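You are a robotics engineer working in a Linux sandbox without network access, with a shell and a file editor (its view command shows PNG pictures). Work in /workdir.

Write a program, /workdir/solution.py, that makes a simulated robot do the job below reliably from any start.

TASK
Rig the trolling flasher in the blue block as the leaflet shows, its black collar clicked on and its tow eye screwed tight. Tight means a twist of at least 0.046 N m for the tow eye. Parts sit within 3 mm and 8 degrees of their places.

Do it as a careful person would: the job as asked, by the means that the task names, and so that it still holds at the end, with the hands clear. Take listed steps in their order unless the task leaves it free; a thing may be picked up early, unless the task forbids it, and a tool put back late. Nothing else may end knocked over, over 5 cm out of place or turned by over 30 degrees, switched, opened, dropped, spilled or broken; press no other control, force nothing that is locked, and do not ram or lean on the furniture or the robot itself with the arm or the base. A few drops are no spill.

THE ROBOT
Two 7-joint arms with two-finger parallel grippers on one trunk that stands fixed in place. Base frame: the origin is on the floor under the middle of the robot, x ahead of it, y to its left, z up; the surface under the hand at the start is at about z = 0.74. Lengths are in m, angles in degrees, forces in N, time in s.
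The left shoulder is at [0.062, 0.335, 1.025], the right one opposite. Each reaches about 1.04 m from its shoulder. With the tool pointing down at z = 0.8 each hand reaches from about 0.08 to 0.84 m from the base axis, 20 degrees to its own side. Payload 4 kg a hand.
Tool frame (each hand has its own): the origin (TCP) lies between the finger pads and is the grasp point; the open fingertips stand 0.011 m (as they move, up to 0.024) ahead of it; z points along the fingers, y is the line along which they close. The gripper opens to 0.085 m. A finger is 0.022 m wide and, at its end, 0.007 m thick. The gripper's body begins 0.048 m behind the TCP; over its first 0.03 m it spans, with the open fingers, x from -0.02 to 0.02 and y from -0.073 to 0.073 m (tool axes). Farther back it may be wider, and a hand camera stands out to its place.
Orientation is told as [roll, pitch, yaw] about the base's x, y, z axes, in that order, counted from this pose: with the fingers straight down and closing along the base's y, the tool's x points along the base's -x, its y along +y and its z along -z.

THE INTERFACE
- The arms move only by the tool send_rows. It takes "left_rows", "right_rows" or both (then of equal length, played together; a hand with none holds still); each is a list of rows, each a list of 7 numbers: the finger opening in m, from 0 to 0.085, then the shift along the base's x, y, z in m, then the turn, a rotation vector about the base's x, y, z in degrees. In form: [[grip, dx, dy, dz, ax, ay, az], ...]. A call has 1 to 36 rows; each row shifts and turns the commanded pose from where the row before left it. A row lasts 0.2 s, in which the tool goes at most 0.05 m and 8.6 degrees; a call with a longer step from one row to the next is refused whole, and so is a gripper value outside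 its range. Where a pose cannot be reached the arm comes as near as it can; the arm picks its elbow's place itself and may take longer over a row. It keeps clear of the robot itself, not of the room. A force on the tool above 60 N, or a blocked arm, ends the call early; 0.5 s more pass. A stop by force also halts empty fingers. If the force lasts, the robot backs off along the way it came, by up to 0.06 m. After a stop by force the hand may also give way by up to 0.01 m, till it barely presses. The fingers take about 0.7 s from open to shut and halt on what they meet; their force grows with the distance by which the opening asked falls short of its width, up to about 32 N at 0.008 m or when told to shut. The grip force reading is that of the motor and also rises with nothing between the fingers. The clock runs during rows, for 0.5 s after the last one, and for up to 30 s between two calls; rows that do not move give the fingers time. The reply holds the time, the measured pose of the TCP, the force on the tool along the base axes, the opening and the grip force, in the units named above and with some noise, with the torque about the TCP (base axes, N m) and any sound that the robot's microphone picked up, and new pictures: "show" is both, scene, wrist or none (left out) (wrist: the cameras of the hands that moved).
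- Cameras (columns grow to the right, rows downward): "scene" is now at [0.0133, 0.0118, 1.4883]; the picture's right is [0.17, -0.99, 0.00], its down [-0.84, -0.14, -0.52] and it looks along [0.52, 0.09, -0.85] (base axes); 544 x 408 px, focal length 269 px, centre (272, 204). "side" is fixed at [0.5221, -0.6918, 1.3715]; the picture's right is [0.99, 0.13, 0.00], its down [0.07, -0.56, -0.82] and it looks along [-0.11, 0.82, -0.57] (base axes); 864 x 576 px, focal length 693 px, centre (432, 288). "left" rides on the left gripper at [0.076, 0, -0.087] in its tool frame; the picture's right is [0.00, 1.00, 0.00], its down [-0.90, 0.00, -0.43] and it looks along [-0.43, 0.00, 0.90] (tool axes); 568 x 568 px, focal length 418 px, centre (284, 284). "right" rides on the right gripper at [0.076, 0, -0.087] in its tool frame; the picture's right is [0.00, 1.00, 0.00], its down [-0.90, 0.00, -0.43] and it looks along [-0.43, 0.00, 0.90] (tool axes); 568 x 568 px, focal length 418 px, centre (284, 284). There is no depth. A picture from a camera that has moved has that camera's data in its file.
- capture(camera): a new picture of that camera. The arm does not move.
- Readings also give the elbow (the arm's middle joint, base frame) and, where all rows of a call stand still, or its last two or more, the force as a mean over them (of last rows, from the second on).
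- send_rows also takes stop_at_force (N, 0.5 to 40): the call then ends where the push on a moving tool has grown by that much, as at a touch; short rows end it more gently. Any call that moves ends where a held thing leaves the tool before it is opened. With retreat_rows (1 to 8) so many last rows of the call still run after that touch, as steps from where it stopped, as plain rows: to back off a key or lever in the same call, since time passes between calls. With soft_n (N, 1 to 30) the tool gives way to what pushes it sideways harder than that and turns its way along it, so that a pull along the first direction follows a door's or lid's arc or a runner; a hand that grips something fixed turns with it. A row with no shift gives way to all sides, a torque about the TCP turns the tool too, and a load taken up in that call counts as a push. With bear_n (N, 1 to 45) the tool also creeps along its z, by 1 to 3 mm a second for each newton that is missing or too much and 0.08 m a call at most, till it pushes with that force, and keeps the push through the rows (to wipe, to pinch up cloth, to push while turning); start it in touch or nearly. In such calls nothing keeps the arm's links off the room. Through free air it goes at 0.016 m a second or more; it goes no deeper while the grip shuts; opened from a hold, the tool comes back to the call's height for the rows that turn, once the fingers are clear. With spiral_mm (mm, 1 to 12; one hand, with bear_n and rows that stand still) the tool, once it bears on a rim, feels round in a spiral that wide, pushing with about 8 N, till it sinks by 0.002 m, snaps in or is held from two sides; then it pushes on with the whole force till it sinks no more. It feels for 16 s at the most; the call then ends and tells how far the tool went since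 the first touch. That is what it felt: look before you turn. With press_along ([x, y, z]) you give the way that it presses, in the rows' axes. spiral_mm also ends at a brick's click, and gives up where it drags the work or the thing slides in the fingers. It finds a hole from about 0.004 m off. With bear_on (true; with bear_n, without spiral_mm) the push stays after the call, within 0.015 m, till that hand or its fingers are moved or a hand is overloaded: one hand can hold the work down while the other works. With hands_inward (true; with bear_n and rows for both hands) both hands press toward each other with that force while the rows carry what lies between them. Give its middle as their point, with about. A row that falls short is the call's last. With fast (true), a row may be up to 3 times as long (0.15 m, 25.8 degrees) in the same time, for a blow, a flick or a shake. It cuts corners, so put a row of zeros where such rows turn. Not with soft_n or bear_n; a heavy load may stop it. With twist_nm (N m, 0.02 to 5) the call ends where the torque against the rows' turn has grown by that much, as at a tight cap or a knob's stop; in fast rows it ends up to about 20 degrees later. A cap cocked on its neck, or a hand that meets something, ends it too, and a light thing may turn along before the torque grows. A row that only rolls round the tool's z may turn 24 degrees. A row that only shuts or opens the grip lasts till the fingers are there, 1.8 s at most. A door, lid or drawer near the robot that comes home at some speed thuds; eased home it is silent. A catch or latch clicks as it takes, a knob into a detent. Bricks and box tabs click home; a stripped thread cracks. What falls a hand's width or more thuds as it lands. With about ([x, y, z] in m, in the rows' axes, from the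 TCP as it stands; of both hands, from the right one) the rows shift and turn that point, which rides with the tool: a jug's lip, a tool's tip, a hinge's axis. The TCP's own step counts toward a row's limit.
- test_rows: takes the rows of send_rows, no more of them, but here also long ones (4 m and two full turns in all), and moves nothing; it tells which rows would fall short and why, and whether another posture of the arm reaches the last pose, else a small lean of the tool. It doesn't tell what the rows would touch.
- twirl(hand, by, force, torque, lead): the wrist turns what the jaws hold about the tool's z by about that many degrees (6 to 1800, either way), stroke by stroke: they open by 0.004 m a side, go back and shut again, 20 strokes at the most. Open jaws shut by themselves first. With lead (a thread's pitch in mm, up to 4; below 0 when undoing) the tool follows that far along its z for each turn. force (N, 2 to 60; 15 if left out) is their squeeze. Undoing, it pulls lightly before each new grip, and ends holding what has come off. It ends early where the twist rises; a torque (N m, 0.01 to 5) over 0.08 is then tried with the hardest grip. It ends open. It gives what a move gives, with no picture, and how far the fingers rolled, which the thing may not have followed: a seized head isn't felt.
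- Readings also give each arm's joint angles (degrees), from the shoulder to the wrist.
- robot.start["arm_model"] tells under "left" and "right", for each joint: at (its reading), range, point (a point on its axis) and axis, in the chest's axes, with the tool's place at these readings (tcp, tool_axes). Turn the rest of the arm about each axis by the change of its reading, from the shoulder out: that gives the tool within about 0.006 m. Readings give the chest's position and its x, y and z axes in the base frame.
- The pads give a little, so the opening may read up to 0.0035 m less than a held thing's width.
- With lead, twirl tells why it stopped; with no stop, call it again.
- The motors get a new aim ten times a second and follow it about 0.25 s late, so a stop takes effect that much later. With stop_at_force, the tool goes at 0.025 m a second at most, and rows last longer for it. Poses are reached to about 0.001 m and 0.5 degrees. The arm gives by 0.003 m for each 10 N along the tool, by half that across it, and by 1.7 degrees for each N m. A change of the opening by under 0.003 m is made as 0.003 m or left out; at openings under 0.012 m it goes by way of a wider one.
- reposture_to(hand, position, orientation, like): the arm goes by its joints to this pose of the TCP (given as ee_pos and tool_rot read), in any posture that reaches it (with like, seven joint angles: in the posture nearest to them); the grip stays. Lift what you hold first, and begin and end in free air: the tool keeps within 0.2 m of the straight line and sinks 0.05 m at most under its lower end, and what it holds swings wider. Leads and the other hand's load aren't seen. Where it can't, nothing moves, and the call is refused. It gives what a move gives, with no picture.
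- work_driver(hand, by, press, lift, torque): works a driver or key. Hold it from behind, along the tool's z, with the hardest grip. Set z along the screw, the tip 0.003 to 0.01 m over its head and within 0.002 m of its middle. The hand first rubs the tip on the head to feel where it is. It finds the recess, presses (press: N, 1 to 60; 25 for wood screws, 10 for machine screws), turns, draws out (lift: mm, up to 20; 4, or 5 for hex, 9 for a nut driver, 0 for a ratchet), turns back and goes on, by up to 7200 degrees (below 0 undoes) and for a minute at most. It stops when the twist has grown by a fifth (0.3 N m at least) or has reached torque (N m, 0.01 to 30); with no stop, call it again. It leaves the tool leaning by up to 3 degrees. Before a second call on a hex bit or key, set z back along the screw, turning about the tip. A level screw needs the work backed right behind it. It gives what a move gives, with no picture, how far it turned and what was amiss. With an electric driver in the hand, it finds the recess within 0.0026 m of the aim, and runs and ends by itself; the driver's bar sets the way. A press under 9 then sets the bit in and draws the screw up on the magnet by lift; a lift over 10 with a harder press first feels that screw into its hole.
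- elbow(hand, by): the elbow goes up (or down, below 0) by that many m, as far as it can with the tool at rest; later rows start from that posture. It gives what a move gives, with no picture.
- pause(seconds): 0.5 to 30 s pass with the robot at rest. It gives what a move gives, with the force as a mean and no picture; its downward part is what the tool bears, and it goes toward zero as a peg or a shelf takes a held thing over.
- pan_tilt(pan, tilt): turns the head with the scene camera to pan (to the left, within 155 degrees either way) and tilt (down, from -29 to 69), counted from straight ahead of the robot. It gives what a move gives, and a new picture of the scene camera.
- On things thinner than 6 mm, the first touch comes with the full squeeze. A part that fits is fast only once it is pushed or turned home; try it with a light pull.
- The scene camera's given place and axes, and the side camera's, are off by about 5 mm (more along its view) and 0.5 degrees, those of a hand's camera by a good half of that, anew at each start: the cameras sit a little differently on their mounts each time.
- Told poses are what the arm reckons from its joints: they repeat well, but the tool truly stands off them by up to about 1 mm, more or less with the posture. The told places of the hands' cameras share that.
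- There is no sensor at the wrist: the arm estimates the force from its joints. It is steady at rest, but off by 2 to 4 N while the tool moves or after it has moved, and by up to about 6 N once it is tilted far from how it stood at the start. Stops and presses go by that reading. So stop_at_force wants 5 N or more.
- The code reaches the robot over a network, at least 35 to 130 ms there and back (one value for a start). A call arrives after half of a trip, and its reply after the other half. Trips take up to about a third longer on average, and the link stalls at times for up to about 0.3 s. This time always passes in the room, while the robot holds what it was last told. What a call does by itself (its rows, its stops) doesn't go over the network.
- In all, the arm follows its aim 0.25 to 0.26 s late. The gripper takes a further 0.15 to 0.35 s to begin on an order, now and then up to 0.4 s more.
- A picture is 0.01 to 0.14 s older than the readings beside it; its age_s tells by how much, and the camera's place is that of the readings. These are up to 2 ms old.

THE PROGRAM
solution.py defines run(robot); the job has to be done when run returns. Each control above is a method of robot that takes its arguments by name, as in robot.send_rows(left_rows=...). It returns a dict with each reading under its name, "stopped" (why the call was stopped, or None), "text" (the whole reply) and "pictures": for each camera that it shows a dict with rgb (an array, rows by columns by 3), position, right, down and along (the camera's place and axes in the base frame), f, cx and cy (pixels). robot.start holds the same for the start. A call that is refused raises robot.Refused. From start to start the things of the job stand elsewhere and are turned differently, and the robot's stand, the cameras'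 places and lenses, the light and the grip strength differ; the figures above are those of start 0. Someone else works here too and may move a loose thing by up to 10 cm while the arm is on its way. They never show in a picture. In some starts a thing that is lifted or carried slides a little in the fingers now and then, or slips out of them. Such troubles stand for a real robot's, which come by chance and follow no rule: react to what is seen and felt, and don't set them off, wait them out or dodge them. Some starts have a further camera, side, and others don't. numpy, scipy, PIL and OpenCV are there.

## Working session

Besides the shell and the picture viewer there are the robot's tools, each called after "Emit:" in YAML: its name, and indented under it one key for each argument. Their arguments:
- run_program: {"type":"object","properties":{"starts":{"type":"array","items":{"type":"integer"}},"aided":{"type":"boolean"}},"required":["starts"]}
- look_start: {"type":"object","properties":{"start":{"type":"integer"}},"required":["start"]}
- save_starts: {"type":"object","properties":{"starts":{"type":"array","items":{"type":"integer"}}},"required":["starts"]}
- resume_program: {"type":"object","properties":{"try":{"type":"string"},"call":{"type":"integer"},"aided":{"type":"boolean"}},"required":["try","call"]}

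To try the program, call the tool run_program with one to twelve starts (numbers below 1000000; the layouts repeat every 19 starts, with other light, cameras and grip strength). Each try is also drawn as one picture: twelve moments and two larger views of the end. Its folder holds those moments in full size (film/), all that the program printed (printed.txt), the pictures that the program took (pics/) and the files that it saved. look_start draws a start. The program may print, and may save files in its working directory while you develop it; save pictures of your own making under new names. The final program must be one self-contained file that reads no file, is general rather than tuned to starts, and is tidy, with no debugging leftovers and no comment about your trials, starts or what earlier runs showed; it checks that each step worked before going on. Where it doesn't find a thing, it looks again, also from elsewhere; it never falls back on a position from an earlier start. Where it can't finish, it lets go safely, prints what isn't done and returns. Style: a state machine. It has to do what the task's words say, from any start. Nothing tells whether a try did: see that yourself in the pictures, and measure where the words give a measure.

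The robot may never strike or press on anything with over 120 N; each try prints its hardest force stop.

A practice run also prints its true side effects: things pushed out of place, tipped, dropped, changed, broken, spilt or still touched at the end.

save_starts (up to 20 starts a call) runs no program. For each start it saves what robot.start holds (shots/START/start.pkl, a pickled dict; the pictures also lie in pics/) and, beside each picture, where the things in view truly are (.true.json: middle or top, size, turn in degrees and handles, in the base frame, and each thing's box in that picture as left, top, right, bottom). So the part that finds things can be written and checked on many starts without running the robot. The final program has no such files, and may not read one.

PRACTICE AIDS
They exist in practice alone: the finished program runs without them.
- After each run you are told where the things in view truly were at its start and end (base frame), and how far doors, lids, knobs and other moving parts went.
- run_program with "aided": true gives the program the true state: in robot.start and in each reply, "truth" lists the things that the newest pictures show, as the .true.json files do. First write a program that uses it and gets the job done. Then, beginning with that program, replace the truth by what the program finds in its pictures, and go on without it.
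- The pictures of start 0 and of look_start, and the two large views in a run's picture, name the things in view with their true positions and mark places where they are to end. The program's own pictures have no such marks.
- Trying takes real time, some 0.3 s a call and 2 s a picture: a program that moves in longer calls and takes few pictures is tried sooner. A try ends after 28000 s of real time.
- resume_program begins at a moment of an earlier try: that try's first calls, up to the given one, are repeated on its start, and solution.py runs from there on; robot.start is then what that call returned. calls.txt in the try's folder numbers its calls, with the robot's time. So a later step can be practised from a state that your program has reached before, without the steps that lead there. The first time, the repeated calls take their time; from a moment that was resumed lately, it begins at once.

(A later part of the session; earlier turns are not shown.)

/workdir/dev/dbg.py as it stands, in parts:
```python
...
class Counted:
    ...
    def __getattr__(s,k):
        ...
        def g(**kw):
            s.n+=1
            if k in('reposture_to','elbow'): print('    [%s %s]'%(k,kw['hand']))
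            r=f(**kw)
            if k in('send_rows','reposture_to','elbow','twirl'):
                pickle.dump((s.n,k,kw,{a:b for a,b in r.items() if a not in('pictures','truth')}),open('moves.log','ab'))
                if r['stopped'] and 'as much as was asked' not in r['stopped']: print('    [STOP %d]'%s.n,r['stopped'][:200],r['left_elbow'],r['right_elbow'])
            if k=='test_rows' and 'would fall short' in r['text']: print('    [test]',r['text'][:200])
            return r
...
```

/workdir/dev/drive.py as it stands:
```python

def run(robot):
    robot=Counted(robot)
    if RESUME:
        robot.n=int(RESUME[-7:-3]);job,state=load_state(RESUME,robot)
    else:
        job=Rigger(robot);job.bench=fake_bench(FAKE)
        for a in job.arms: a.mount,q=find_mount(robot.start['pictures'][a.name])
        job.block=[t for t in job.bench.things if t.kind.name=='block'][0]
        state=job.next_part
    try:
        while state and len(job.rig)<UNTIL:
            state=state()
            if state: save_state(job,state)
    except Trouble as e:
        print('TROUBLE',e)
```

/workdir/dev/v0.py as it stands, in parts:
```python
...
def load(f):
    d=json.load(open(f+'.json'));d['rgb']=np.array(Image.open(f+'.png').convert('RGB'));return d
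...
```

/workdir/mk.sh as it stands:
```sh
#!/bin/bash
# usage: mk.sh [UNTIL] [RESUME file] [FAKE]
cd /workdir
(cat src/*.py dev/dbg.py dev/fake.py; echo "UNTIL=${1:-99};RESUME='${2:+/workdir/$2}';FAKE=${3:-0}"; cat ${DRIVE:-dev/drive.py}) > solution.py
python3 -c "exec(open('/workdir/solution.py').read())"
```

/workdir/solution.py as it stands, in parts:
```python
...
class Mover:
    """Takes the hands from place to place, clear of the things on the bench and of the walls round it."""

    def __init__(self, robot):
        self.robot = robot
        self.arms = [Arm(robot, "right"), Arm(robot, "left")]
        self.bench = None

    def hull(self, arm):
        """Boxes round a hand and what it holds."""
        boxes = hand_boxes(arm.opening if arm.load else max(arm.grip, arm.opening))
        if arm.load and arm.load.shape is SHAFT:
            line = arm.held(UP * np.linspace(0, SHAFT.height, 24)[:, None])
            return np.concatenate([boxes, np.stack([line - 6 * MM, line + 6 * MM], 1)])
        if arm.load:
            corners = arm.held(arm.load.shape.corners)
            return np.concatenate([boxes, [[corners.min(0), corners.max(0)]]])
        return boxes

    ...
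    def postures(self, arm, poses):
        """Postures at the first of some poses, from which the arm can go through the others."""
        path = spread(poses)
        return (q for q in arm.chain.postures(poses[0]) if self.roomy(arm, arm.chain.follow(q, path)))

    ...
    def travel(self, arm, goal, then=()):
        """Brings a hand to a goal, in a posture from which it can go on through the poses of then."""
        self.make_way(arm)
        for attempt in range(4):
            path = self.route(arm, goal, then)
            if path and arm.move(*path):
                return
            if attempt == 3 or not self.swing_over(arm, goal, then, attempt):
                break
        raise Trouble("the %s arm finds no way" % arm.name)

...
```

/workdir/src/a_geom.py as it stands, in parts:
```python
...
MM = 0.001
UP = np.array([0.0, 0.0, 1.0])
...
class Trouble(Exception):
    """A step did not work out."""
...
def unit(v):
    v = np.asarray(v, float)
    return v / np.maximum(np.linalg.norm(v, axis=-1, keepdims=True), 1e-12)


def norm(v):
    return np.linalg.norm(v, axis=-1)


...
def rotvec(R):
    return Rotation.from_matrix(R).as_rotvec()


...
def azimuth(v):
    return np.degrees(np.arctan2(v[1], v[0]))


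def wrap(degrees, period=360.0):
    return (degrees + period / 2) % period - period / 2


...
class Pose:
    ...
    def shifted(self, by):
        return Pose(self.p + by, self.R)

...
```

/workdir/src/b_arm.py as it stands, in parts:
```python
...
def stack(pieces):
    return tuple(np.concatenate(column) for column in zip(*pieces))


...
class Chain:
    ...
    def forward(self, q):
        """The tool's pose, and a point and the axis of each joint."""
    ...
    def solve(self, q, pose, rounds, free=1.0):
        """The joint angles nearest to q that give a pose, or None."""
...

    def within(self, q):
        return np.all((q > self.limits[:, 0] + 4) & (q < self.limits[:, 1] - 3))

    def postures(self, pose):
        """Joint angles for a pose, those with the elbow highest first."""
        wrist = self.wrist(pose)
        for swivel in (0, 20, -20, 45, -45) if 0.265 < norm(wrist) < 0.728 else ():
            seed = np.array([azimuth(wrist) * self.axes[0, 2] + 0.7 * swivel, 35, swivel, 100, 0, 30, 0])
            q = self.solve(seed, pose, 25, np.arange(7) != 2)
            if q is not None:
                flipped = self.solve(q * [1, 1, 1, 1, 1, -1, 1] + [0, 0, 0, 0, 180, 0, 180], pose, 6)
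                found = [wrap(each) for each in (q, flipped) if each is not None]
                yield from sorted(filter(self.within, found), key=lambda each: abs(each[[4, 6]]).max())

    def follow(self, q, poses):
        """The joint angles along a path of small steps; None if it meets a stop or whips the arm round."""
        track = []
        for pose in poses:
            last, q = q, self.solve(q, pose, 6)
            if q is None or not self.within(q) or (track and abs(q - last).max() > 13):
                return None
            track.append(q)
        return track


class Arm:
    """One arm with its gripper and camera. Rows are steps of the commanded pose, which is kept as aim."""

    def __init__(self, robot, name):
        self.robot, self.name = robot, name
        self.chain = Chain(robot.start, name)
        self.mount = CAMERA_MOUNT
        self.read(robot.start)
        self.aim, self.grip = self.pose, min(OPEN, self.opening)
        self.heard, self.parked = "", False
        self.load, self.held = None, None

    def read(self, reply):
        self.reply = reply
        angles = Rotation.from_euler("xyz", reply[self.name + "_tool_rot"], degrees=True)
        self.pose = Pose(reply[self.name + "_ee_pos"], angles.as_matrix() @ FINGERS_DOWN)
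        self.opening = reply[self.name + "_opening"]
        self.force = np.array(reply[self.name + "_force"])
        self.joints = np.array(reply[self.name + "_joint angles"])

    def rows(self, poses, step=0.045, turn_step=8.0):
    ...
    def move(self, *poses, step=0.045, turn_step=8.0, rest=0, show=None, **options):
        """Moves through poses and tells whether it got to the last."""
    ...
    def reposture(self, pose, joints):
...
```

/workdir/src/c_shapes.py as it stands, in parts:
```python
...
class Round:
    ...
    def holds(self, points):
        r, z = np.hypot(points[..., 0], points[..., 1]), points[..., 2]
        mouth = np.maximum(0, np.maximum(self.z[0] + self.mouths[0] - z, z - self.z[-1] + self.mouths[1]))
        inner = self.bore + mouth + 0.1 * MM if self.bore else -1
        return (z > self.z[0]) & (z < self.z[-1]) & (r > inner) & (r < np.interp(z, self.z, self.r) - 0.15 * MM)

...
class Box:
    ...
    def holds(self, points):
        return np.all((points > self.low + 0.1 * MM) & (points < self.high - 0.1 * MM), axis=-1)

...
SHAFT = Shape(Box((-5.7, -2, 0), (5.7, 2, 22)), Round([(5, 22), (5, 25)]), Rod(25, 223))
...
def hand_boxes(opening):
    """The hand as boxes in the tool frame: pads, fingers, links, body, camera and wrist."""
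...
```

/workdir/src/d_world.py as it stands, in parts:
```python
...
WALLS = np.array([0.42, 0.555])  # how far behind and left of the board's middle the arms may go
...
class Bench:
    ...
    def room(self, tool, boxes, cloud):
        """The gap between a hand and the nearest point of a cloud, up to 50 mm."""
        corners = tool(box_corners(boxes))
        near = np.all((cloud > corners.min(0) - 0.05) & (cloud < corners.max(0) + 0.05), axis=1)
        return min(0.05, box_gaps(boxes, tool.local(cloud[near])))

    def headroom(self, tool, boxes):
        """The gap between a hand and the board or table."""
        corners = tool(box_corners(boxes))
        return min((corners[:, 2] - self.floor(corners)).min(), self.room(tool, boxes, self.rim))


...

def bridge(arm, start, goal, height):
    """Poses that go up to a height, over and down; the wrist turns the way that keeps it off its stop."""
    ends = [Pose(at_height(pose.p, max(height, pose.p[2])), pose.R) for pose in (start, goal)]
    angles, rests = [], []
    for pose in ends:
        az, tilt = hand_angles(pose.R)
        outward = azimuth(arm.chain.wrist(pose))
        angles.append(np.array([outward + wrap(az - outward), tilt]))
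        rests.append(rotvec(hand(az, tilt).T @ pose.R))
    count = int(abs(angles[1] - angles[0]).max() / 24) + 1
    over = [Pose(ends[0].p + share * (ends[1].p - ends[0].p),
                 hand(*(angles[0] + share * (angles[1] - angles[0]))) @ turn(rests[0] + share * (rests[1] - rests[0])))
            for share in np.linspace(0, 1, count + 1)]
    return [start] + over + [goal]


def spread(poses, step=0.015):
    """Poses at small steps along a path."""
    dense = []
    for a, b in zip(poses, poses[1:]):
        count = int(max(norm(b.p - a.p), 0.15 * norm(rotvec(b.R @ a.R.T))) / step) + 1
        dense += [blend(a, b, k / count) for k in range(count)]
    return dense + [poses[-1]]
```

Emit:
run_program:
  starts: [0]
  aided: true

```text
start 0: the program ran to its end; ended at 262 s after 149 calls; force stops 0; side effects: fl star is still touched; picture: runs/012_start0/film.png
truly, at the start (base frame, m): keel weight middle [0.462, 0.298, 0.766], turned -41.0 degrees; green rig bead middle [0.575, 0.446, 0.746], turned -15.0 degrees; star bush middle [0.433, 0.359, 0.767], turned -77.0 degrees; disc star middle [0.54, 0.35, 0.779], turned -90.0 degrees; red rig bead middle [0.397, 0.446, 0.746], turned -178.0 degrees; leaf carrier middle [0.536, 0.213, 0.775], turned -64.0 degrees; core tube middle [0.575, -0.065, 0.783], turned -90.0 degrees; rotor leaf middle [0.561, -0.125, 0.804], turned 0.0 degrees; rotor leaf middle [0.561, -0.17, 0.804], turned 0.0 degrees; rotor leaf middle [0.561, -0.215, 0.804], turned 0.0 degrees; rotor leaf middle [0.561, -0.26, 0.804], turned 0.0 degrees; leaf hood middle [0.34, 0.059, 0.767], turned -125.0 degrees; red rig bead middle [0.416, -0.028, 0.763], turned 78.0 degrees; nose cone middle [0.39,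 -0.16, 0.766], turned -90.0 degrees; green rig bead middle [0.619, -0.07, 0.763], turned 88.0 degrees; flasher shaft middle [0.45, 0.074, 0.772], turned 0.0 degrees
truly, at the end (base frame, m): keel weight middle [0.525, 0.06, 0.795], turned -60.0 degrees; star bush middle [0.525, 0.059, 0.822], turned -151.0 degrees; disc star middle [0.54, 0.35, 1.086], turned -90.0 degrees; leaf carrier middle [0.536, 0.213, 0.775], turned -64.0 degrees; core tube middle [0.575, -0.065, 0.783], turned -90.0 degrees; rotor leaf middle [0.561, -0.125, 0.804], turned 0.0 degrees; rotor leaf middle [0.561, -0.17, 0.804], turned 0.0 degrees; rotor leaf middle [0.561, -0.215, 0.804], turned 0.0 degrees; rotor leaf middle [0.561, -0.26, 0.804], turned 0.0 degrees; leaf hood middle [0.34, 0.059, 0.767], turned -125.0 degrees; red rig bead middle [0.416, -0.028, 0.763], turned 78.0 degrees; nose cone middle [0.39, -0.16, 0.766], turned -90.0 degrees; green rig bead middle [0.525, 0.06, 0.808], turned 180.0 degrees; flasher shaft middle [0.525, 0.06, 0.873], turned -90.0 degrees; star collar middle [0.361, 0.366, 0.762], turned -118.0 degrees; tow eye middle [0.603, -0.163, 0.764], turned -116.0 degrees
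0.4, 0.2] o 0.0132 elb 1.33 [-0.1 -0.7  1.4] stopped in row 20 (left hand): the force on the tool chang 
== ck 92 draw_back 2 green bead
#015 rigged green bead [0.5251 0.0597 0.8078] lean 0.8 yaw -180.0 d [-0.1 -0.3  0.3] rot [-0.1 -0.2 -0. ] share 0.61
== ck 94 next_part 3 green bead
== ck 94 approach 3 star bush
#016 located star bush [0.4331 0.3581 0.7624] lean 0.7 yaw -75.7 d [ 0.1 -0.9 -0.1] rot [ 0.5 -0.4  1.3] share 0.71
== ck 98 take 3 star bush
    shut l t 198.5 [0.4299 0.3471 0.7821] [74 52] F [-1.7, 0.1, -0.4] o 0.026 elb 1.28 [0.  0.2 0.3]  
#017 held star bush [-0.0088 -0.      0.0214] lean 128.2 yaw 136.9 d [-0.2 -0.   0.2] rot [ 0.  -0.2  0. ] share 0.78
== ck 105 thread 3 star bush
#018 shaft rod [0.5247 0.0595 0.9845] lean 0.2 yaw 90.0 d [-0.6 -0.6 -0. ] rot [ 0.1 -0.2  0. ] share 0.92
#019 held star bush [-0.0087 -0.      0.0213] lean 128.3 yaw 136.9 d [ 0.1 -0.  -0.1] rot [0.  0.1 0. ] share 0.85
    settled l t 212.3 [0.5137 0.0595 1.0138] [ 0 52] F [-0.7, -1.8, 0.2] o 0.026 elb 1.43 [ 0.4 -0.1  0.8]  
    entered l t 215.5 [0.5135 0.0596 0.9951] [ 0 52] F [-1.4, -2.3, 0.0] o 0.026 elb 1.42 [ 0.1 -0.   0.1]  
#020 entered star bush [0.5248 0.0595 0.975 ] lean 0.1 yaw -149.8  share 0.00
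    near seat l t 222.9 [0.5135 0.0595 0.8525] [ 0 52] F [-1.7, -2.2, 1.1] o 0.026 elb 1.35 [-0.3 -0.5 15.5]  
    seat l t 227.2 [0.5138 0.059  0.8373] [ 0 52] F [-1.1, -1.9, 1.4] o 0.026 elb 1.34 [ 0.  -1.   0.3] stopped in row 18 (left hand): the force on the tool chang 
== ck 117 draw_back 3 star bush
#021 rigged star bush [0.525  0.0592 0.8166] lean 0.5 yaw -149.8 d [-0.2 -0.8 -0.5] rot [-0.3 -0.5 -0. ] share 0.86
== ck 119 next_part 4 star bush
== ck 119 approach 4 disc star
    [reposture_to left]
#022 located disc star [0.5409 0.3505 0.778 ] lean 1.4 yaw -90.2 d [ 0.9  0.5 -1. ] rot [ 1.4  0.  -0.2] share 0.70
== ck 126 take 4 disc star
    shut l t 256.2 [0.5407 0.3574 0.7924] [-90  51] F [1.7, -0.5, 1.0] o 0.0604 elb 1.24 [-0.2  0.2  0.3]  
#023 held disc star [-0.0073  0.0002  0.0145] lean 129.8 yaw -0.7 d [-0.5  0.2  0.1] rot [0.8 1.9 0. ] share 0.71
== ck 133 thread 4 disc star
    [reposture_to left]
    [reposture_to left]
    [reposture_to left]
    [reposture_to left]
    [reposture_to left]
    [reposture_to left]
    [reposture_to left]
    [reposture_to left]
    [reposture_to left]
    [reposture_to left]
    [reposture_to left]
    [reposture_to left]
    [reposture_to left]
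    [reposture_to left]
TROUBLE the left arm finds no way
```

```bash
cd /workdir; cat runs/012_start0/printed.txt | cut -c1-220 | head -60; cat runs/012_start0/calls.txt | tail -30; python3 - <<'E'
import pickle
f=open('/workdir/runs/012_start0/moves.log','rb')
try:
    while 1:
        n,k,kw,r=pickle.load(f)
        if k=='reposture_to': print(n,kw,r['left_joint angles'])
except EOFError: pass
E
```

```text
== ck 0 approach 0 shaft
#001 located shaft [0.4497 0.1379 0.7727] lean 89.7 yaw 177.6 d [-0.3 -1.6  0.7] rot [-0.3 -6.8  0.2] share 0.75
== ck 7 take 0 shaft
    shut l t 26.1 [0.448  0.1322 0.7879] [-90 -32] F [-0.7, 0.0, -0.7] o 0.004 elb 1.30 [ 0.   0.2 -0. ]  
== ck 13 stand_shaft 0 shaft
#002 block block [0.5253 0.0601 0.769 ] lean 0.0 yaw 90.0 d [-0.7  0.1  0. ] rot [-0. -0.  0.] share 0.92
    settled l t 36.6 [0.5256 0.0755 0.8357] [-90  58] F [0.5, -0.4, 1.1] o 0.004 elb 1.20 [0.3 0.1 3.9]  
    in l t 40.9 [0.5258 0.0757 0.8146] [-90  58] F [1.9, -1.1, 1.9] o 0.004 elb 1.18 [  0.5   0.3 -17.2] stopped in row 18 (left hand): the force on the tool chang 
== ck 20 draw_back 0 shaft
#003 rigged shaft [0.5258 0.0602 0.8069] lean 0.2 yaw 91.3 d [ 0.5  0.1 -0.7] rot [0.  0.2 1.3] share 0.76
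== ck 22 next_part 1 shaft
== ck 22 approach 1 keel weight
    [reposture_to right]
#004 located keel weight [0.4615 0.2976 0.7655] lean 0.6 yaw -41.0 d [-0.5 -0.4 -0.5] rot [ 0.5 -0.3  0. ] share 0.88
== ck 29 take 1 keel weight
    shut r t 65.2 [0.454  0.2886 0.7818] [49 53] F [1.9, 1.1, 3.5] o 0.018 elb 1.25 [ 0.1 -0.3 -0.1]  
#005 held keel weight [-0.0055  0.      0.0191] lean 128.0 yaw 90.2 d [ 0.4  0.  -0.1] rot [0.  0.2 0. ] share 0.68
== ck 34 thread 1 keel weight
    [reposture_to right]
    [reposture_to right]
#006 shaft rod [0.5243 0.0598 0.9845] lean 0.3 yaw 90.0 d [-1.  -0.3 -0. ] rot [ 0.1 -0.3  0. ] share 0.88
#007 held keel weight [-0.0052  0.      0.0187] lean 128.7 yaw 90.2 d [ 0.3  0.  -0.4] rot [0.1 0.7 0.1] share 0.73
    settled r t 85.1 [0.5145 0.0539 1.0117] [30 51] F [3.5, 1.5, 2.6] o 0.018 elb 1.42 [ 0.2 -0.3 -0.5]  
    entered r t 88.3 [0.5147 0.0538 0.9939] [30 51] F [2.2, 1.1, 3.7] o 0.018 elb 1.42 [ 0.3 -0.4 -0.3]  
#008 entered keel weight [0.5245 0.0594 0.9781] lean 0.1 yaw -60.2  share 0.00
    near seat r t 96.8 [0.5146 0.0544 0.8241] [30 51] F [0.8, 1.2, 2.8] o 0.018 elb 1.31 [-0.7 -0.  13.9]  
    seat r t 100.6 [0.5146 0.0543 0.8106] [30 52] F [1.3, -0.7, 4.3] o 0.018 elb 1.29 [-0.7 -0.1  0.4] stopped in row 16 (right hand): the force on the tool chan 
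== ck 48 draw_back 1 keel weight
#009 rigged keel weight [0.5249 0.0601 0.7937] lean 0.4 yaw -60.3 d [-0.2  0.  -0.9] rot [-0.1  0.1 -0. ] share 0.73
== ck 50 next_part 2 keel weight
== ck 50 approach 2 green bead
#010 located green bead [ 0.6191 -0.0696  0.7633] lean 0.4 yaw 88.0 d [0.1 0.4 0.3] rot [-0.1 -0.4  0. ] share 0.80
== ck 56 take 2 green bead
    shut l t 130.8 [ 0.6196 -0.0581  0.7826] [-92  52] F [1.2, -1.0, 1.7] o 0.0132 elb 1.12 [ 0.2 -0.3  0.1]  
#011 held green bead [-0.0078 -0.      0.0206] lean 127.9 yaw -179.8 d [ 0.3 -0.  -0.4] rot [-0.1 -0.2 -0.1] share 0.93
== ck 64 thread 2 green bead
    [reposture_to left]
    [reposture_to left]
    [reposture_to left]
    [reposture_to left]
    [reposture_to left]
    [reposture_to left]
    [reposture_to left]
    [reposture_to left]
    [reposture_to left]
    [reposture_to left]
    [reposture_to left]
    [reposture_to left]
#012 shaft rod [0.5245 0.0596 0.9845] lean 0.2 yaw 90.0 d [-0.8 -0.5 -0. ] rot [ 0.1 -0.2 -0. ] share 0.90
#013 held green bead [-0.0076  0.      0.0203] lean 128.0 yaw -179.8 d [ 0.2  0.  -0.3] rot [0.  0.1 0. ] share 0.90
    settled l t 162.3 [0.5129 0.0597 1.0125] [ 0 52] F [-0.3, -0.9, 0.8] o 0.0132 elb 1.43 [-0.2  0.3  0.5]  
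    entered l t 165.3 [0.5135 0.0602 0.9949] [ 0 52] F [-1.6, -0.9, 0.7] o 0.0132 elb 1.42 [0.3 0.8 0.9]  
#014 entered green bead [0.5249 0.0605 0.9764] lean 0.4 yaw 180.0  share 0.00
    near seat l t 173.2 [0.5132 0.059  0.8428] [ 0 52] F [-0.5, 0.3, 1.1] o 0.0132 elb 1.34 [-0.6 -0.8 16.8]  
    seat l t 177.8 [0.5137 0.0591 0.8274] [ 0 53] F [-1.2, 0.4, 0.2] o 0.0132 elb 1.33 [-0.1 -0.7  1.4] stopped in row 20 (left hand): the force on the tool chang 
== ck 92 draw_back 2 green bead
#015 rigged green bead [0.5251 0.0597 0.8078] lean 0.8 yaw -180.0 d [-0.1 -0.3  0.3] rot [-0.1 -0.2 -0. ] share 0.61
== ck 94 next_part 3 green bead
== ck 94 approach 3 star bush
#016 located star bush [0.4331 0.3581 0.7624] lean 0.7 yaw -75.7 d [ 0.1 -0.9 -0.1] rot [ 0.5 -0.4  1.3] share 0.71
98 200.6 s test_rows
99 204.8 s send_rows
100 205.8 s send_rows
101 207.3 s send_rows
102 208.8 s send_rows
103 210.6 s send_rows
104 212.3 s send_rows
105 215.5 s send_rows
106 216.5 s send_rows
107 222.9 s send_rows
108 227.2 s send_rows
109 228.6 s send_rows
110 229.6 s send_rows
111 231.4 s send_rows
112 231.7 s test_rows
113 233.7 s send_rows
114 241.9 s reposture_to
115 242.0 s test_rows
116 244.0 s send_rows
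117 245.0 s send_rows
118 246.4 s send_rows
119 247.8 s send_rows
120 248.8 s send_rows
121 250.6 s send_rows
122 252.3 s send_rows
123 254.2 s send_rows
124 256.2 s send_rows
125 258.0 s send_rows
126 258.3 s test_rows
127 260.5 s send_rows
25 {'hand': 'right', 'position': [0.47566394079363356, 0.27103947937937156, 1.054588082442739], 'orientation': [1.2722218725854067e-14, 52.0, -131.0], 'like': [71.12302562615858, 30.44731891067468, 20.0, 87.9735141221064, -12.546564561202644, 11.54519446930675, 1.557495260760561]} [-36.0, 12.8, -28.5, 90.6, 7.1, 66.2, -3.1]
37 {'hand': 'right', 'position': [0.4537384940273037, 0.07077341349183992, 1.0705061491864167], 'orientation': [0.09475016001961978, 52.01521515805347, -149.9253281333759], 'like': [39.610210684879036, 11.28011073307161, -20.0, 113.71225739130819, 77.02600769851216, 25.916904571346578, -91.45792934286449]} [-36.0, 12.8, -28.5, 90.5, 7.1, 66.2, -3.2]
71 {'hand': 'left', 'position': [0.5, 0.43, 1.07], 'orientation': [0.0, 12.000000000000004, -169.99999999999997], 'like': [-13.482923135958316, 10.875342082431445, 0.0, 91.06410427616197, -0.7849092674620977, 66.07447232045297, 3.7152028032241162]} [-12.0, 10.9, 1.6, 91.0, -0.8, 66.3, 3.6]
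73 {'hand': 'left', 'position': [0.5, 0.43, 1.07], 'orientation': [0.0, 12.000000000000004, -169.99999999999997], 'like': [-13.482923135958316, 10.875342082431445, 0.0, 91.06410427616197, -0.7849092674620977, 66.07447232045297, 3.7152028032241162]} [-12.0, 10.9, 1.5, 91.0, -0.8, 66.2, 3.6]
75 {'hand': 'left', 'position': [0.5, 0.43, 1.07], 'orientation': [0.0, 12.000000000000004, -169.99999999999997], 'like': [-13.482923135958316, 10.875342082431445, 0.0, 91.06410427616197, -0.7849092674620977, 66.07447232045297, 3.7152028032241162]} [-12.0, 10.9, 1.5, 91.0, -0.8, 66.2, 3.6]
77 {'hand': 'left', 'position': [0.5, 0.43, 1.07], 'orientation': [0.0, 12.000000000000004, -169.99999999999997], 'like': [-13.482923135958316, 10.875342082431445, 0.0, 91.06410427616197, -0.7849092674620977, 66.07447232045297, 3.7152028032241162]} [-12.0, 10.9, 1.5, 91.0, -0.8, 66.2, 3.6]
78 {'hand': 'left', 'position': [0.4677071908562516, 0.10452421921556995, 1.067747205683403], 'orientation': [-1.2302952272938452, 52.34035308794104, 179.0313331332524], 'like': [54.27665132815912, 3.785636023087818, 0.0, 122.81451568821876, 71.34949498407212, 43.10891637131081, -105.19801708625192]} [49.2, 4.0, -5.3, 122.4, 71.2, 43.6, -104.9]
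122 {'hand': 'left', 'position': [0.512, 0.35698574814991985, 1.0545935784839324], 'orientation': [-1.2722218725854067e-14, 52.0, 90.00000000000006], 'like': [-31.0256036435417, 34.5730878623005, -0.015598110760720374, 79.00596298826639, 137.10884571784254, -97.21894716256342, -52.3557573840676]} [-29.9, 34.4, 1.9, 79.3, 136.5, -97.5, -51.7]
```

View /workdir/runs/012_start0/film.png

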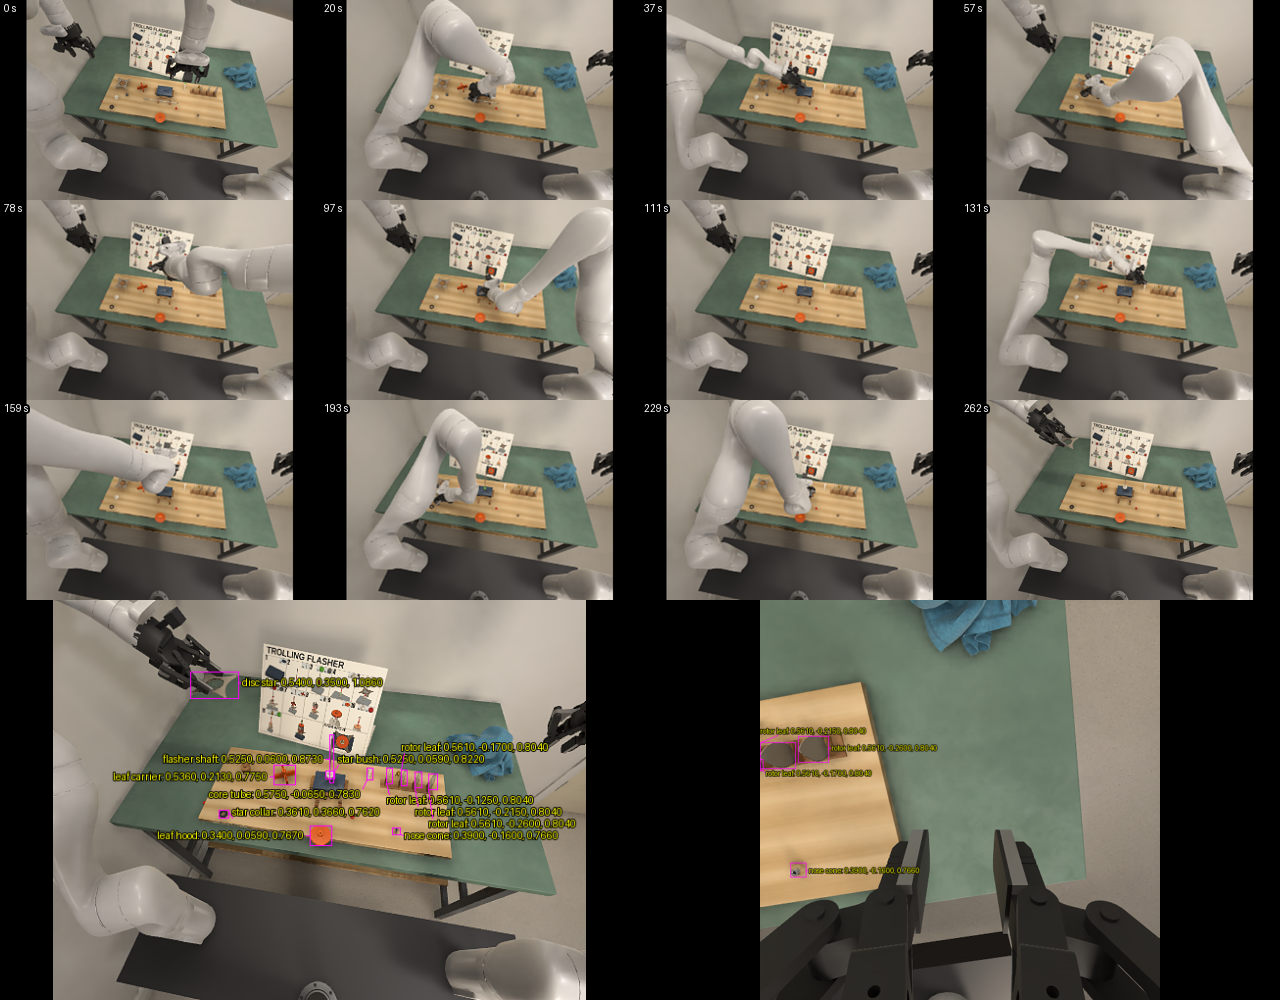

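```bash
cd /workdir; python3 - <<'E'
s=open('dev/dbg.py').read()
s=s.replace("""            s.n+=1
            if k in('reposture_to','elbow'): print('    [%s %s]'%(k,kw['hand']))
            r=f(**kw)
""","""            try: r=f(**kw)
            except s.Refused as e:
                print('    [REFUSED %s]'%k,str(e)[:300],{a:np.round(b,2).tolist() if isinstance(b,list) else b for a,b in kw.items() if 'rows' not in a});raise
            s.n+=1
            if k in('reposture_to','elbow'): print('    [%s %s]'%(k,kw['hand']),np.round(r[kw['hand']+'_joint angles']).tolist())
""")
open('dev/dbg.py','w').write(s)
E
./mk.sh 18 runs/012_start0/ck_0133.st; sed -n 120,128p runs/012_start0/calls.txt; python3 - <<'E'
import pickle
d=pickle.load(open('/workdir/shots/0/start.pkl','rb'))
import pprint
pprint.pprint(d['arm_model'],width=200)
E
```

```text
120 248.8 s send_rows
121 250.6 s send_rows
122 252.3 s send_rows
123 254.2 s send_rows
124 256.2 s send_rows
125 258.0 s send_rows
126 258.3 s test_rows
127 260.5 s send_rows
{'left': {'at': [26.08, 19.98, 60.05, 87.96, -17.42, 82.1, -145.13],
          'axis': [[0.0, 0.0, -1.0], [0.4397, 0.8982, 0.0], [0.3069, -0.1503, 0.9398], [-0.5118, 0.8065, 0.2961], [0.8128, 0.5662, -0.1371], [-0.5716, 0.8205, -0.0006], [0.0006, -0.0003, -1.0]],
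          'point': [[0.06, 0.33, -0.1284], [0.0624, 0.3348, 0.0], [0.1297, 0.3089, 0.1977], [0.1976, 0.2722, 0.3935], [0.3703, 0.3851, 0.3631], [0.4565, 0.4449, 0.3485], [0.4566, 0.4447, 0.1811]],
          'range': [[-175.0, 175.0], [-126.0, 126.0], [-175.0, 175.0], [2.0, 145.0], [-175.0, 175.0], [-117.0, 117.0], [-175.0, 175.0]],
          'slides': [False, False, False, False, False, False, False],
          'tcp': [0.4567, 0.4447, 0.039],
          'tool_axes': [[-1.0, 0.0002, -0.0006], [0.0002, 1.0, -0.0003], [0.0006, -0.0003, -1.0]]},
 'right': {'at': [43.73, 17.03, 0.29, 79.39, -0.1, 83.57, 136.56],
           'axis': [[0.0, 0.0, 1.0], [-0.6912, 0.7226, 0.0], [-0.2116, -0.2024, -0.9562], [-0.6877, 0.726, -0.0015], [-0.7216, -0.6833, 0.1119], [-0.6875, 0.7261, 0.0002], [0.0001, -0.0002, 1.0]],
           'point': [[0.06, -0.33, -0.1284],
                     [0.0637, -0.3339, 0.0],
                     [0.1126, -0.2959, 0.2012],
                     [0.1528, -0.2487, 0.4023],
                     [0.2988, -0.1017, 0.379],
                     [0.3751, -0.0291, 0.3671],
                     [0.375, -0.029, 0.1997]],
           'range': [[-175.0, 175.0], [-126.0, 126.0], [-175.0, 175.0], [2.0, 145.0], [-175.0, 175.0], [-117.0, 117.0], [-175.0, 175.0]],
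           'slides': [False, False, False, False, False, False, False],
           'tcp': [0.375, -0.029, 0.0576],
           'tool_axes': [[-1.0, 0.0, 0.0001], [0.0, 1.0, 0.0002], [-0.0001, 0.0002, -1.0]]}}
```

Emit:
resume_program:
  try: "012_start0"
  call: 124
  aided: true

```text
start 0: the program ran to its end; ended at 259 s after 16 calls; force stops 0; side effects: fl star is still touched; picture: runs/013_start0/film.png
truly, at the start (base frame, m): keel weight middle [0.462, 0.298, 0.766], turned -41.0 degrees; green rig bead middle [0.575, 0.446, 0.746], turned -15.0 degrees; star bush middle [0.433, 0.359, 0.767], turned -77.0 degrees; disc star middle [0.54, 0.35, 0.779], turned -90.0 degrees; red rig bead middle [0.397, 0.446, 0.746], turned -178.0 degrees; leaf carrier middle [0.536, 0.213, 0.775], turned -64.0 degrees; core tube middle [0.575, -0.065, 0.783], turned -90.0 degrees; rotor leaf middle [0.561, -0.125, 0.804], turned 0.0 degrees; rotor leaf middle [0.561, -0.17, 0.804], turned 0.0 degrees; rotor leaf middle [0.561, -0.215, 0.804], turned 0.0 degrees; rotor leaf middle [0.561, -0.26, 0.804], turned 0.0 degrees; leaf hood middle [0.34, 0.059, 0.767], turned -125.0 degrees; red rig bead middle [0.416, -0.028, 0.763], turned 78.0 degrees; nose cone middle [0.39, -0.16, 0.766], turned -90.0 degrees; green rig bead middle [0.619, -0.07, 0.763], turned 88.0 degrees; flasher shaft middle [0.45, 0.074, 0.772], turned 0.0 degrees
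truly, at the end (base frame, m): keel weight middle [0.525, 0.06, 0.795], turned -60.0 degrees; green rig bead middle [0.575, 0.446, 0.746], turned -15.0 degrees; star bush middle [0.525, 0.059, 0.822], turned -152.0 degrees; disc star middle [0.54, 0.35, 1.041], turned -90.0 degrees; red rig bead middle [0.397, 0.446, 0.746], turned -178.0 degrees; leaf carrier middle [0.536, 0.213, 0.775], turned -64.0 degrees; core tube middle [0.575, -0.065, 0.783], turned -90.0 degrees; rotor leaf middle [0.561, -0.125, 0.804], turned 0.0 degrees; rotor leaf middle [0.561, -0.17, 0.804], turned 0.0 degrees; rotor leaf middle [0.561, -0.215, 0.804], turned 0.0 degrees; rotor leaf middle [0.561, -0.26, 0.804], turned 0.0 degrees; leaf hood middle [0.34, 0.059, 0.767], turned -125.0 degrees; red rig bead middle [0.416, -0.028, 0.763], turned 78.0 degrees; nose cone middle [0.39, -0.16, 0.766], turned -90.0 degrees; green rig bead middle [0.525, 0.06, 0.808], turned 180.0 degrees; flasher shaft middle [0.525, 0.06, 0.873], turned -90.0 degrees
no way there; nothing moved {'hand': 'left', 'position': [0.44, 0.11, 1.1], 'orientation': [0.89, 50.35, -179.74], 'like': [10.48, -1.57, -45.0, 119.09, 59.35, 45.63, -93.16]}
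    [REFUSED reposture_to] it found no way there; nothing moved {'hand': 'left', 'position': [0.44, 0.11, 1.1], 'orientation': [0.89, 50.35, -179.74], 'like': [57.38, -2.22, -0.01, 120.33, -119.45, -47.51, 85.2]}
    [REFUSED reposture_to] it found no way there; nothing moved {'hand': 'left', 'position': [0.44, 0.11, 1.1], 'orientation': [0.89, 50.35, -179.74], 'like': [78.24, -2.95, 19.97, 120.88, -118.43, -48.61, 84.37]}
    [REFUSED reposture_to] it found no way there; nothing moved {'hand': 'left', 'position': [0.44, 0.11, 1.1], 'orientation': [0.89, 50.35, -179.74], 'like': [36.58, -1.79, -20.03, 119.79, -120.07, -46.65, 85.87]}
    [REFUSED reposture_to] it found no way there; nothing moved {'hand': 'left', 'position': [0.44, 0.11, 1.1], 'orientation': [0.89, 50.35, -179.74], 'like': [10.48, -1.6, -45.0, 119.22, -120.59, -45.58, 86.73]}
    [REFUSED reposture_to] it found no way there; nothing moved {'hand': 'left', 'position': [0.5, 0.43, 1.07], 'orientation': [0.0, 12.0, -170.0], 'like': [-13.48, 10.88, 0.0, 91.06, -0.78, 66.07, 3.72]}
    [REFUSED reposture_to] it found no way there; nothing moved {'hand': 'left', 'position': [0.5, 0.43, 1.07], 'orientation': [0.0, 12.0, -170.0], 'like': [-13.48, 10.88, 0.0, 91.06, -0.78, 66.07, 3.72]}
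    [REFUSED reposture_to] it found no way there; nothing moved {'hand': 'left', 'position': [0.5, 0.43, 1.07], 'orientation': [0.0, 12.0, -170.0], 'like': [-13.48, 10.88, 0.0, 91.06, -0.78, 66.07, 3.72]}
    [REFUSED reposture_to] it found no way there; nothing moved {'hand': 'left', 'position': [0.5, 0.43, 1.07], 'orientation': [0.0, 12.0, -170.0], 'like': [-13.48, 10.88, 0.0, 91.06, -0.78, 66.07, 3.72]}
    [REFUSED reposture_to] it found no way there; nothing moved {'hand': 'left', 'position': [0.5, 0.43, 1.07], 'orientation': [0.0, 12.0, -170.0], 'like': [-13.48, 10.88, 0.0, 91.06, -0.78, 66.07, 3.72]}
    [REFUSED reposture_to] it found no way there; nothing moved {'hand': 'left', 'position': [0.5, 0.43, 1.07], 'orientation': [0.0, 12.0, -170.0], 'like': [-13.48, 10.88, 0.0, 91.06, -0.78, 66.07, 3.72]}
    [REFUSED reposture_to] it found no way there; nothing moved {'hand': 'left', 'position': [0.5, 0.43, 1.07], 'orientation': [0.0, 12.0, -170.0], 'like': [-13.48, 10.88, 0.0, 91.06, -0.78, 66.07, 3.72]}
TROUBLE the left arm finds no way
```

```bash
cd /workdir; python3 - <<'E'
s=open('src/b_arm.py').read()
a=s.index('    def within(self, q):');b=s.index('class Arm:')
s=s[:a]+'''    def within(self, q):
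        """Whether the joints are off their stops, with the wrist bent the usual way and the upper arm not leaning back."""
        return np.all((q > self.limits[:, 0] + 4) & (q < self.limits[:, 1] - 3)) and q[5] > 8 and q[1] > -20

    def postures(self, pose):
        """Joint angles for a pose, those with the elbow highest first."""
        wrist = self.wrist(pose)
        for swivel in (0, 20, -20, 45, -45) if 0.265 < norm(wrist) < 0.728 else ():
            seed = np.array([azimuth(wrist) * self.axes[0, 2] + 0.7 * swivel, 35, swivel, 100, 0, 50, 0])
            q = self.solve(seed, pose, 25, np.arange(7) != 2)
            if q is not None and wrap(q[5]) < 0:
                q = self.solve(q * [1, 1, 1, 1, 1, -1, 1] + [0, 0, 0, 0, 180, 0, 180], pose, 6)
            if q is not None and self.within(wrap(q)):
                yield wrap(q)

    def follow(self, q, poses):
        """The joint angles along a path of small steps; None if it meets a stop or whips the arm round."""
        track = []
        for pose in poses:
            last, q = q, self.solve(q, pose, 6)
            if q is None or not self.within(q) or (track and abs(q - last).max() > 13):
                return None
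            track.append(q)
        return track

    def lifted(self, q, height):
        """A posture like q with the tool at a height at least, drawn toward the shoulder if that is out of reach."""
        pose = self.forward(q)[0]
        pose = pose.shifted(UP * max(0.0, height - pose.p[2]))
        while norm(self.wrist(pose)) > 0.71:
            pose = pose.shifted(-0.01 * unit(self.wrist(pose) * [1, 1, 0]))
        return self.solve(q, pose, 25)


'''+s[b:]
s=s.replace('''        self.heard, self.parked = "", False
''','''        self.heard = ""
''')
open('src/b_arm.py','w').write(s)
s=open('src/d_world.py').read()
a=s.index('def bridge(');b=s.index('def spread(')
s=s[:a]+s[b:]
open('src/d_world.py','w').write(s)
E
cat > src/e_motion.py <<'E'


# ---------------------------------------------------------------- moving about

PARKED = np.array([0.0, 0, 0, 52, 0, 95, 0])


def joint_line(a, b, step):
    return np.linspace(a, b, int(abs(b - a).max() / step) + 2)[1:]


class Mover:
    """Takes the hands from place to place, clear of the things on the bench and of the walls round it.

    Long ways are made by the joints, short ones by rows.
    """

    def __init__(self, robot):
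        self.robot = robot
        self.arms = [Arm(robot, "right"), Arm(robot, "left")]
        self.bench = None

    def hull(self, arm):
        """Boxes round a hand and what it holds."""
        boxes = hand_boxes(arm.opening if arm.load else max(arm.grip, arm.opening))
        if arm.load and arm.load.shape is SHAFT:
            line = arm.held(UP * np.linspace(0, SHAFT.height, 24)[:, None])
            return np.concatenate([boxes, np.stack([line - 6 * MM, line + 6 * MM], 1)])
        if arm.load:
            corners = arm.held(arm.load.shape.corners)
            return np.concatenate([boxes, [[corners.min(0), corners.max(0)]]])
        return boxes

    def roomy(self, arm, track):
        """Whether the forearm and hand keep off the walls, the robot and what stands tall, along a joint path."""
        if track is None:
            return False
        cloud = self.bench.cloud(arm.load)
        tall = cloud[cloud[:, 2] > 0.92][::3]
        posts = np.array([[0, 0], *[each.chain.shoulder[:2] for each in self.arms]])
        here = arm.chain.forward(arm.joints)[1][3:, :2].max(0)
        walls = np.maximum(self.bench.board.p[:2] + WALLS, here + 0.02)
        for q in track[::-2]:
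            tool, points, _ = arm.chain.forward(q)
            forearm, fist = np.linspace(points[3], points[5], 6), np.linspace(points[5], tool.p, 5)
            limb = np.concatenate([forearm, fist])
            if np.any(limb[:, :2] > walls) or points[3, 2] < arm.chain.shoulder[2] + 0.07:
                return False
            if norm(limb[:, :2]).min() < 0.16 or norm(fist[:, None, :2] - posts).min() < 0.15:
                return False
            if len(tall) and norm(forearm[:, None] - tall).min() < 0.075:
                return False
        return True

    def postures(self, arm, poses):
        """Postures at the first of some poses, from which the arm can go through the others."""
        path = spread(poses)
        return (q for q in arm.chain.postures(poses[0]) if self.roomy(arm, arm.chain.follow(q, path)))

    def reaches(self, arm, *poses):
        return next(self.postures(arm, poses), None) is not None

    def clear(self, arm, poses, margin):
        boxes, cloud = self.hull(arm), self.bench.cloud(arm.load)
        return all(min(self.bench.room(pose, boxes, cloud), self.bench.headroom(pose, boxes)) > margin for pose in poses)

    def free_above(self, arm, pose):
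        """The lowest pose over a given one that has free air all round, as far as the arm reaches."""
        for _ in range(30):
            higher = pose.shifted(UP * 0.01)
            if self.clear(arm, [pose], 0.028) or norm(arm.chain.wrist(higher)) > 0.722:
                break
            pose = higher
        return pose

    def passable(self, arm, stops):
        """Whether the arm can go by its joints from stop to stop."""
        if any(q is None for q in stops):
            return False
        track = np.concatenate([joint_line(a, b, 2.5) for a, b in zip(stops, stops[1:])])
        if not self.roomy(arm, track) or not all(arm.chain.within(q) for q in stops[1:]):
            return False
        tools = [arm.chain.forward(q)[0] for q in track]
        ends = np.array([arm.chain.forward(stops[0])[0].p, tools[-1].p])
        return all(self.clear(arm, [tool], min(0.025, norm(ends - tool.p).min() / 4)) for tool in tools[::-1])

    def joint_route(self, arm, goal):
        """The stops of the lowest way by the joints that touches nothing, or None."""
        start = arm.joints
        routes = [[start, goal]]
        for height in (0.9, 0.98, 1.05, 1.11, 1.17):
            a, b = arm.chain.lifted(start, height), arm.chain.lifted(goal, height)
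            routes += [[start, a, goal], [start, b, goal], [start, a, b, goal]]
        routes += [[start, a, PARKED, b, goal], [start, PARKED, goal]]
        return next((stops for stops in routes if self.passable(arm, stops)), None)

    def ride(self, arm, stops, goal):
        """Goes along a route in hops so short that the arm has to keep to it."""
        hops = [q for a, b in zip(stops, stops[1:]) if abs(b - a).max() > 1 for q in joint_line(a, b, 50)]
        poses = [arm.chain.forward(q)[0] for q in hops[:-1]] + [goal]
        for pose, q in zip(poses, hops):
            if not arm.reposture(pose, q):
                half = (arm.joints + q) / 2
                if not (arm.reposture(arm.chain.forward(half)[0], half) and arm.reposture(pose, q)):
                    return False
        return True

    def leave(self, arm):
        """Rises into free air."""
        risen = self.free_above(arm, arm.aim)
        if risen is not arm.aim:
            arm.move(risen, step=0.02)

    def travel(self, arm, goal, then=()):
        """Brings a hand to a goal, in a posture from which it can go on through the poses of then."""
        for other in self.arms:
            if other is not arm:
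                self.park(other)
        if norm(goal.p - arm.aim.p) < 0.15 and norm(rotvec(goal.R @ arm.aim.R.T)) < 0.6:
            if self.clear(arm, spread([arm.aim, goal])[1:], 0.005):
                if self.roomy(arm, arm.chain.follow(arm.joints, spread([arm.aim, goal, *then]))) and arm.move(goal, step=0.03):
                    return
        self.leave(arm)
        entry = self.free_above(arm, goal)
        for q in self.postures(arm, [entry, goal, *then]):
            stops = self.joint_route(arm, q)
            if stops and self.ride(arm, stops, entry) and arm.move(goal, step=0.02):
                return
        raise Trouble("the %s arm finds no way" % arm.name)

    def park(self, arm):
        """Folds an arm up out of the way."""
        if abs(arm.joints - PARKED)[[1, 3, 5]].max() < 8 and norm(arm.pose.p - arm.chain.forward(PARKED)[0].p) < 0.03:
            return
        self.leave(arm)
        stops = self.joint_route(arm, PARKED)
        if not (stops and self.ride(arm, stops, arm.chain.forward(PARKED)[0])):
            raise Trouble("the %s arm cannot make way" % arm.name)
E
ls -la --time-style=full-iso runs/012_start0 | awk '{print $7,$9}' | sort | sed -n '2p;$p'; grep -n reposture runs/012_start0/calls.txt -B1
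```

```text
00:00:00.000000000 calls.txt
00:31:32.101268023 ..
24-24 50.5 s send_rows
25:25 54.4 s reposture_to
--
35-35 69.1 s send_rows
36:36 77.7 s reposture_to
--
65-65 135.2 s send_rows
66:66 140.5 s reposture_to
67:67 141.4 s reposture_to
68:68 142.3 s reposture_to
69:69 143.2 s reposture_to
70:70 149.5 s reposture_to
--
113-113 233.7 s send_rows
114:114 241.9 s reposture_to
```

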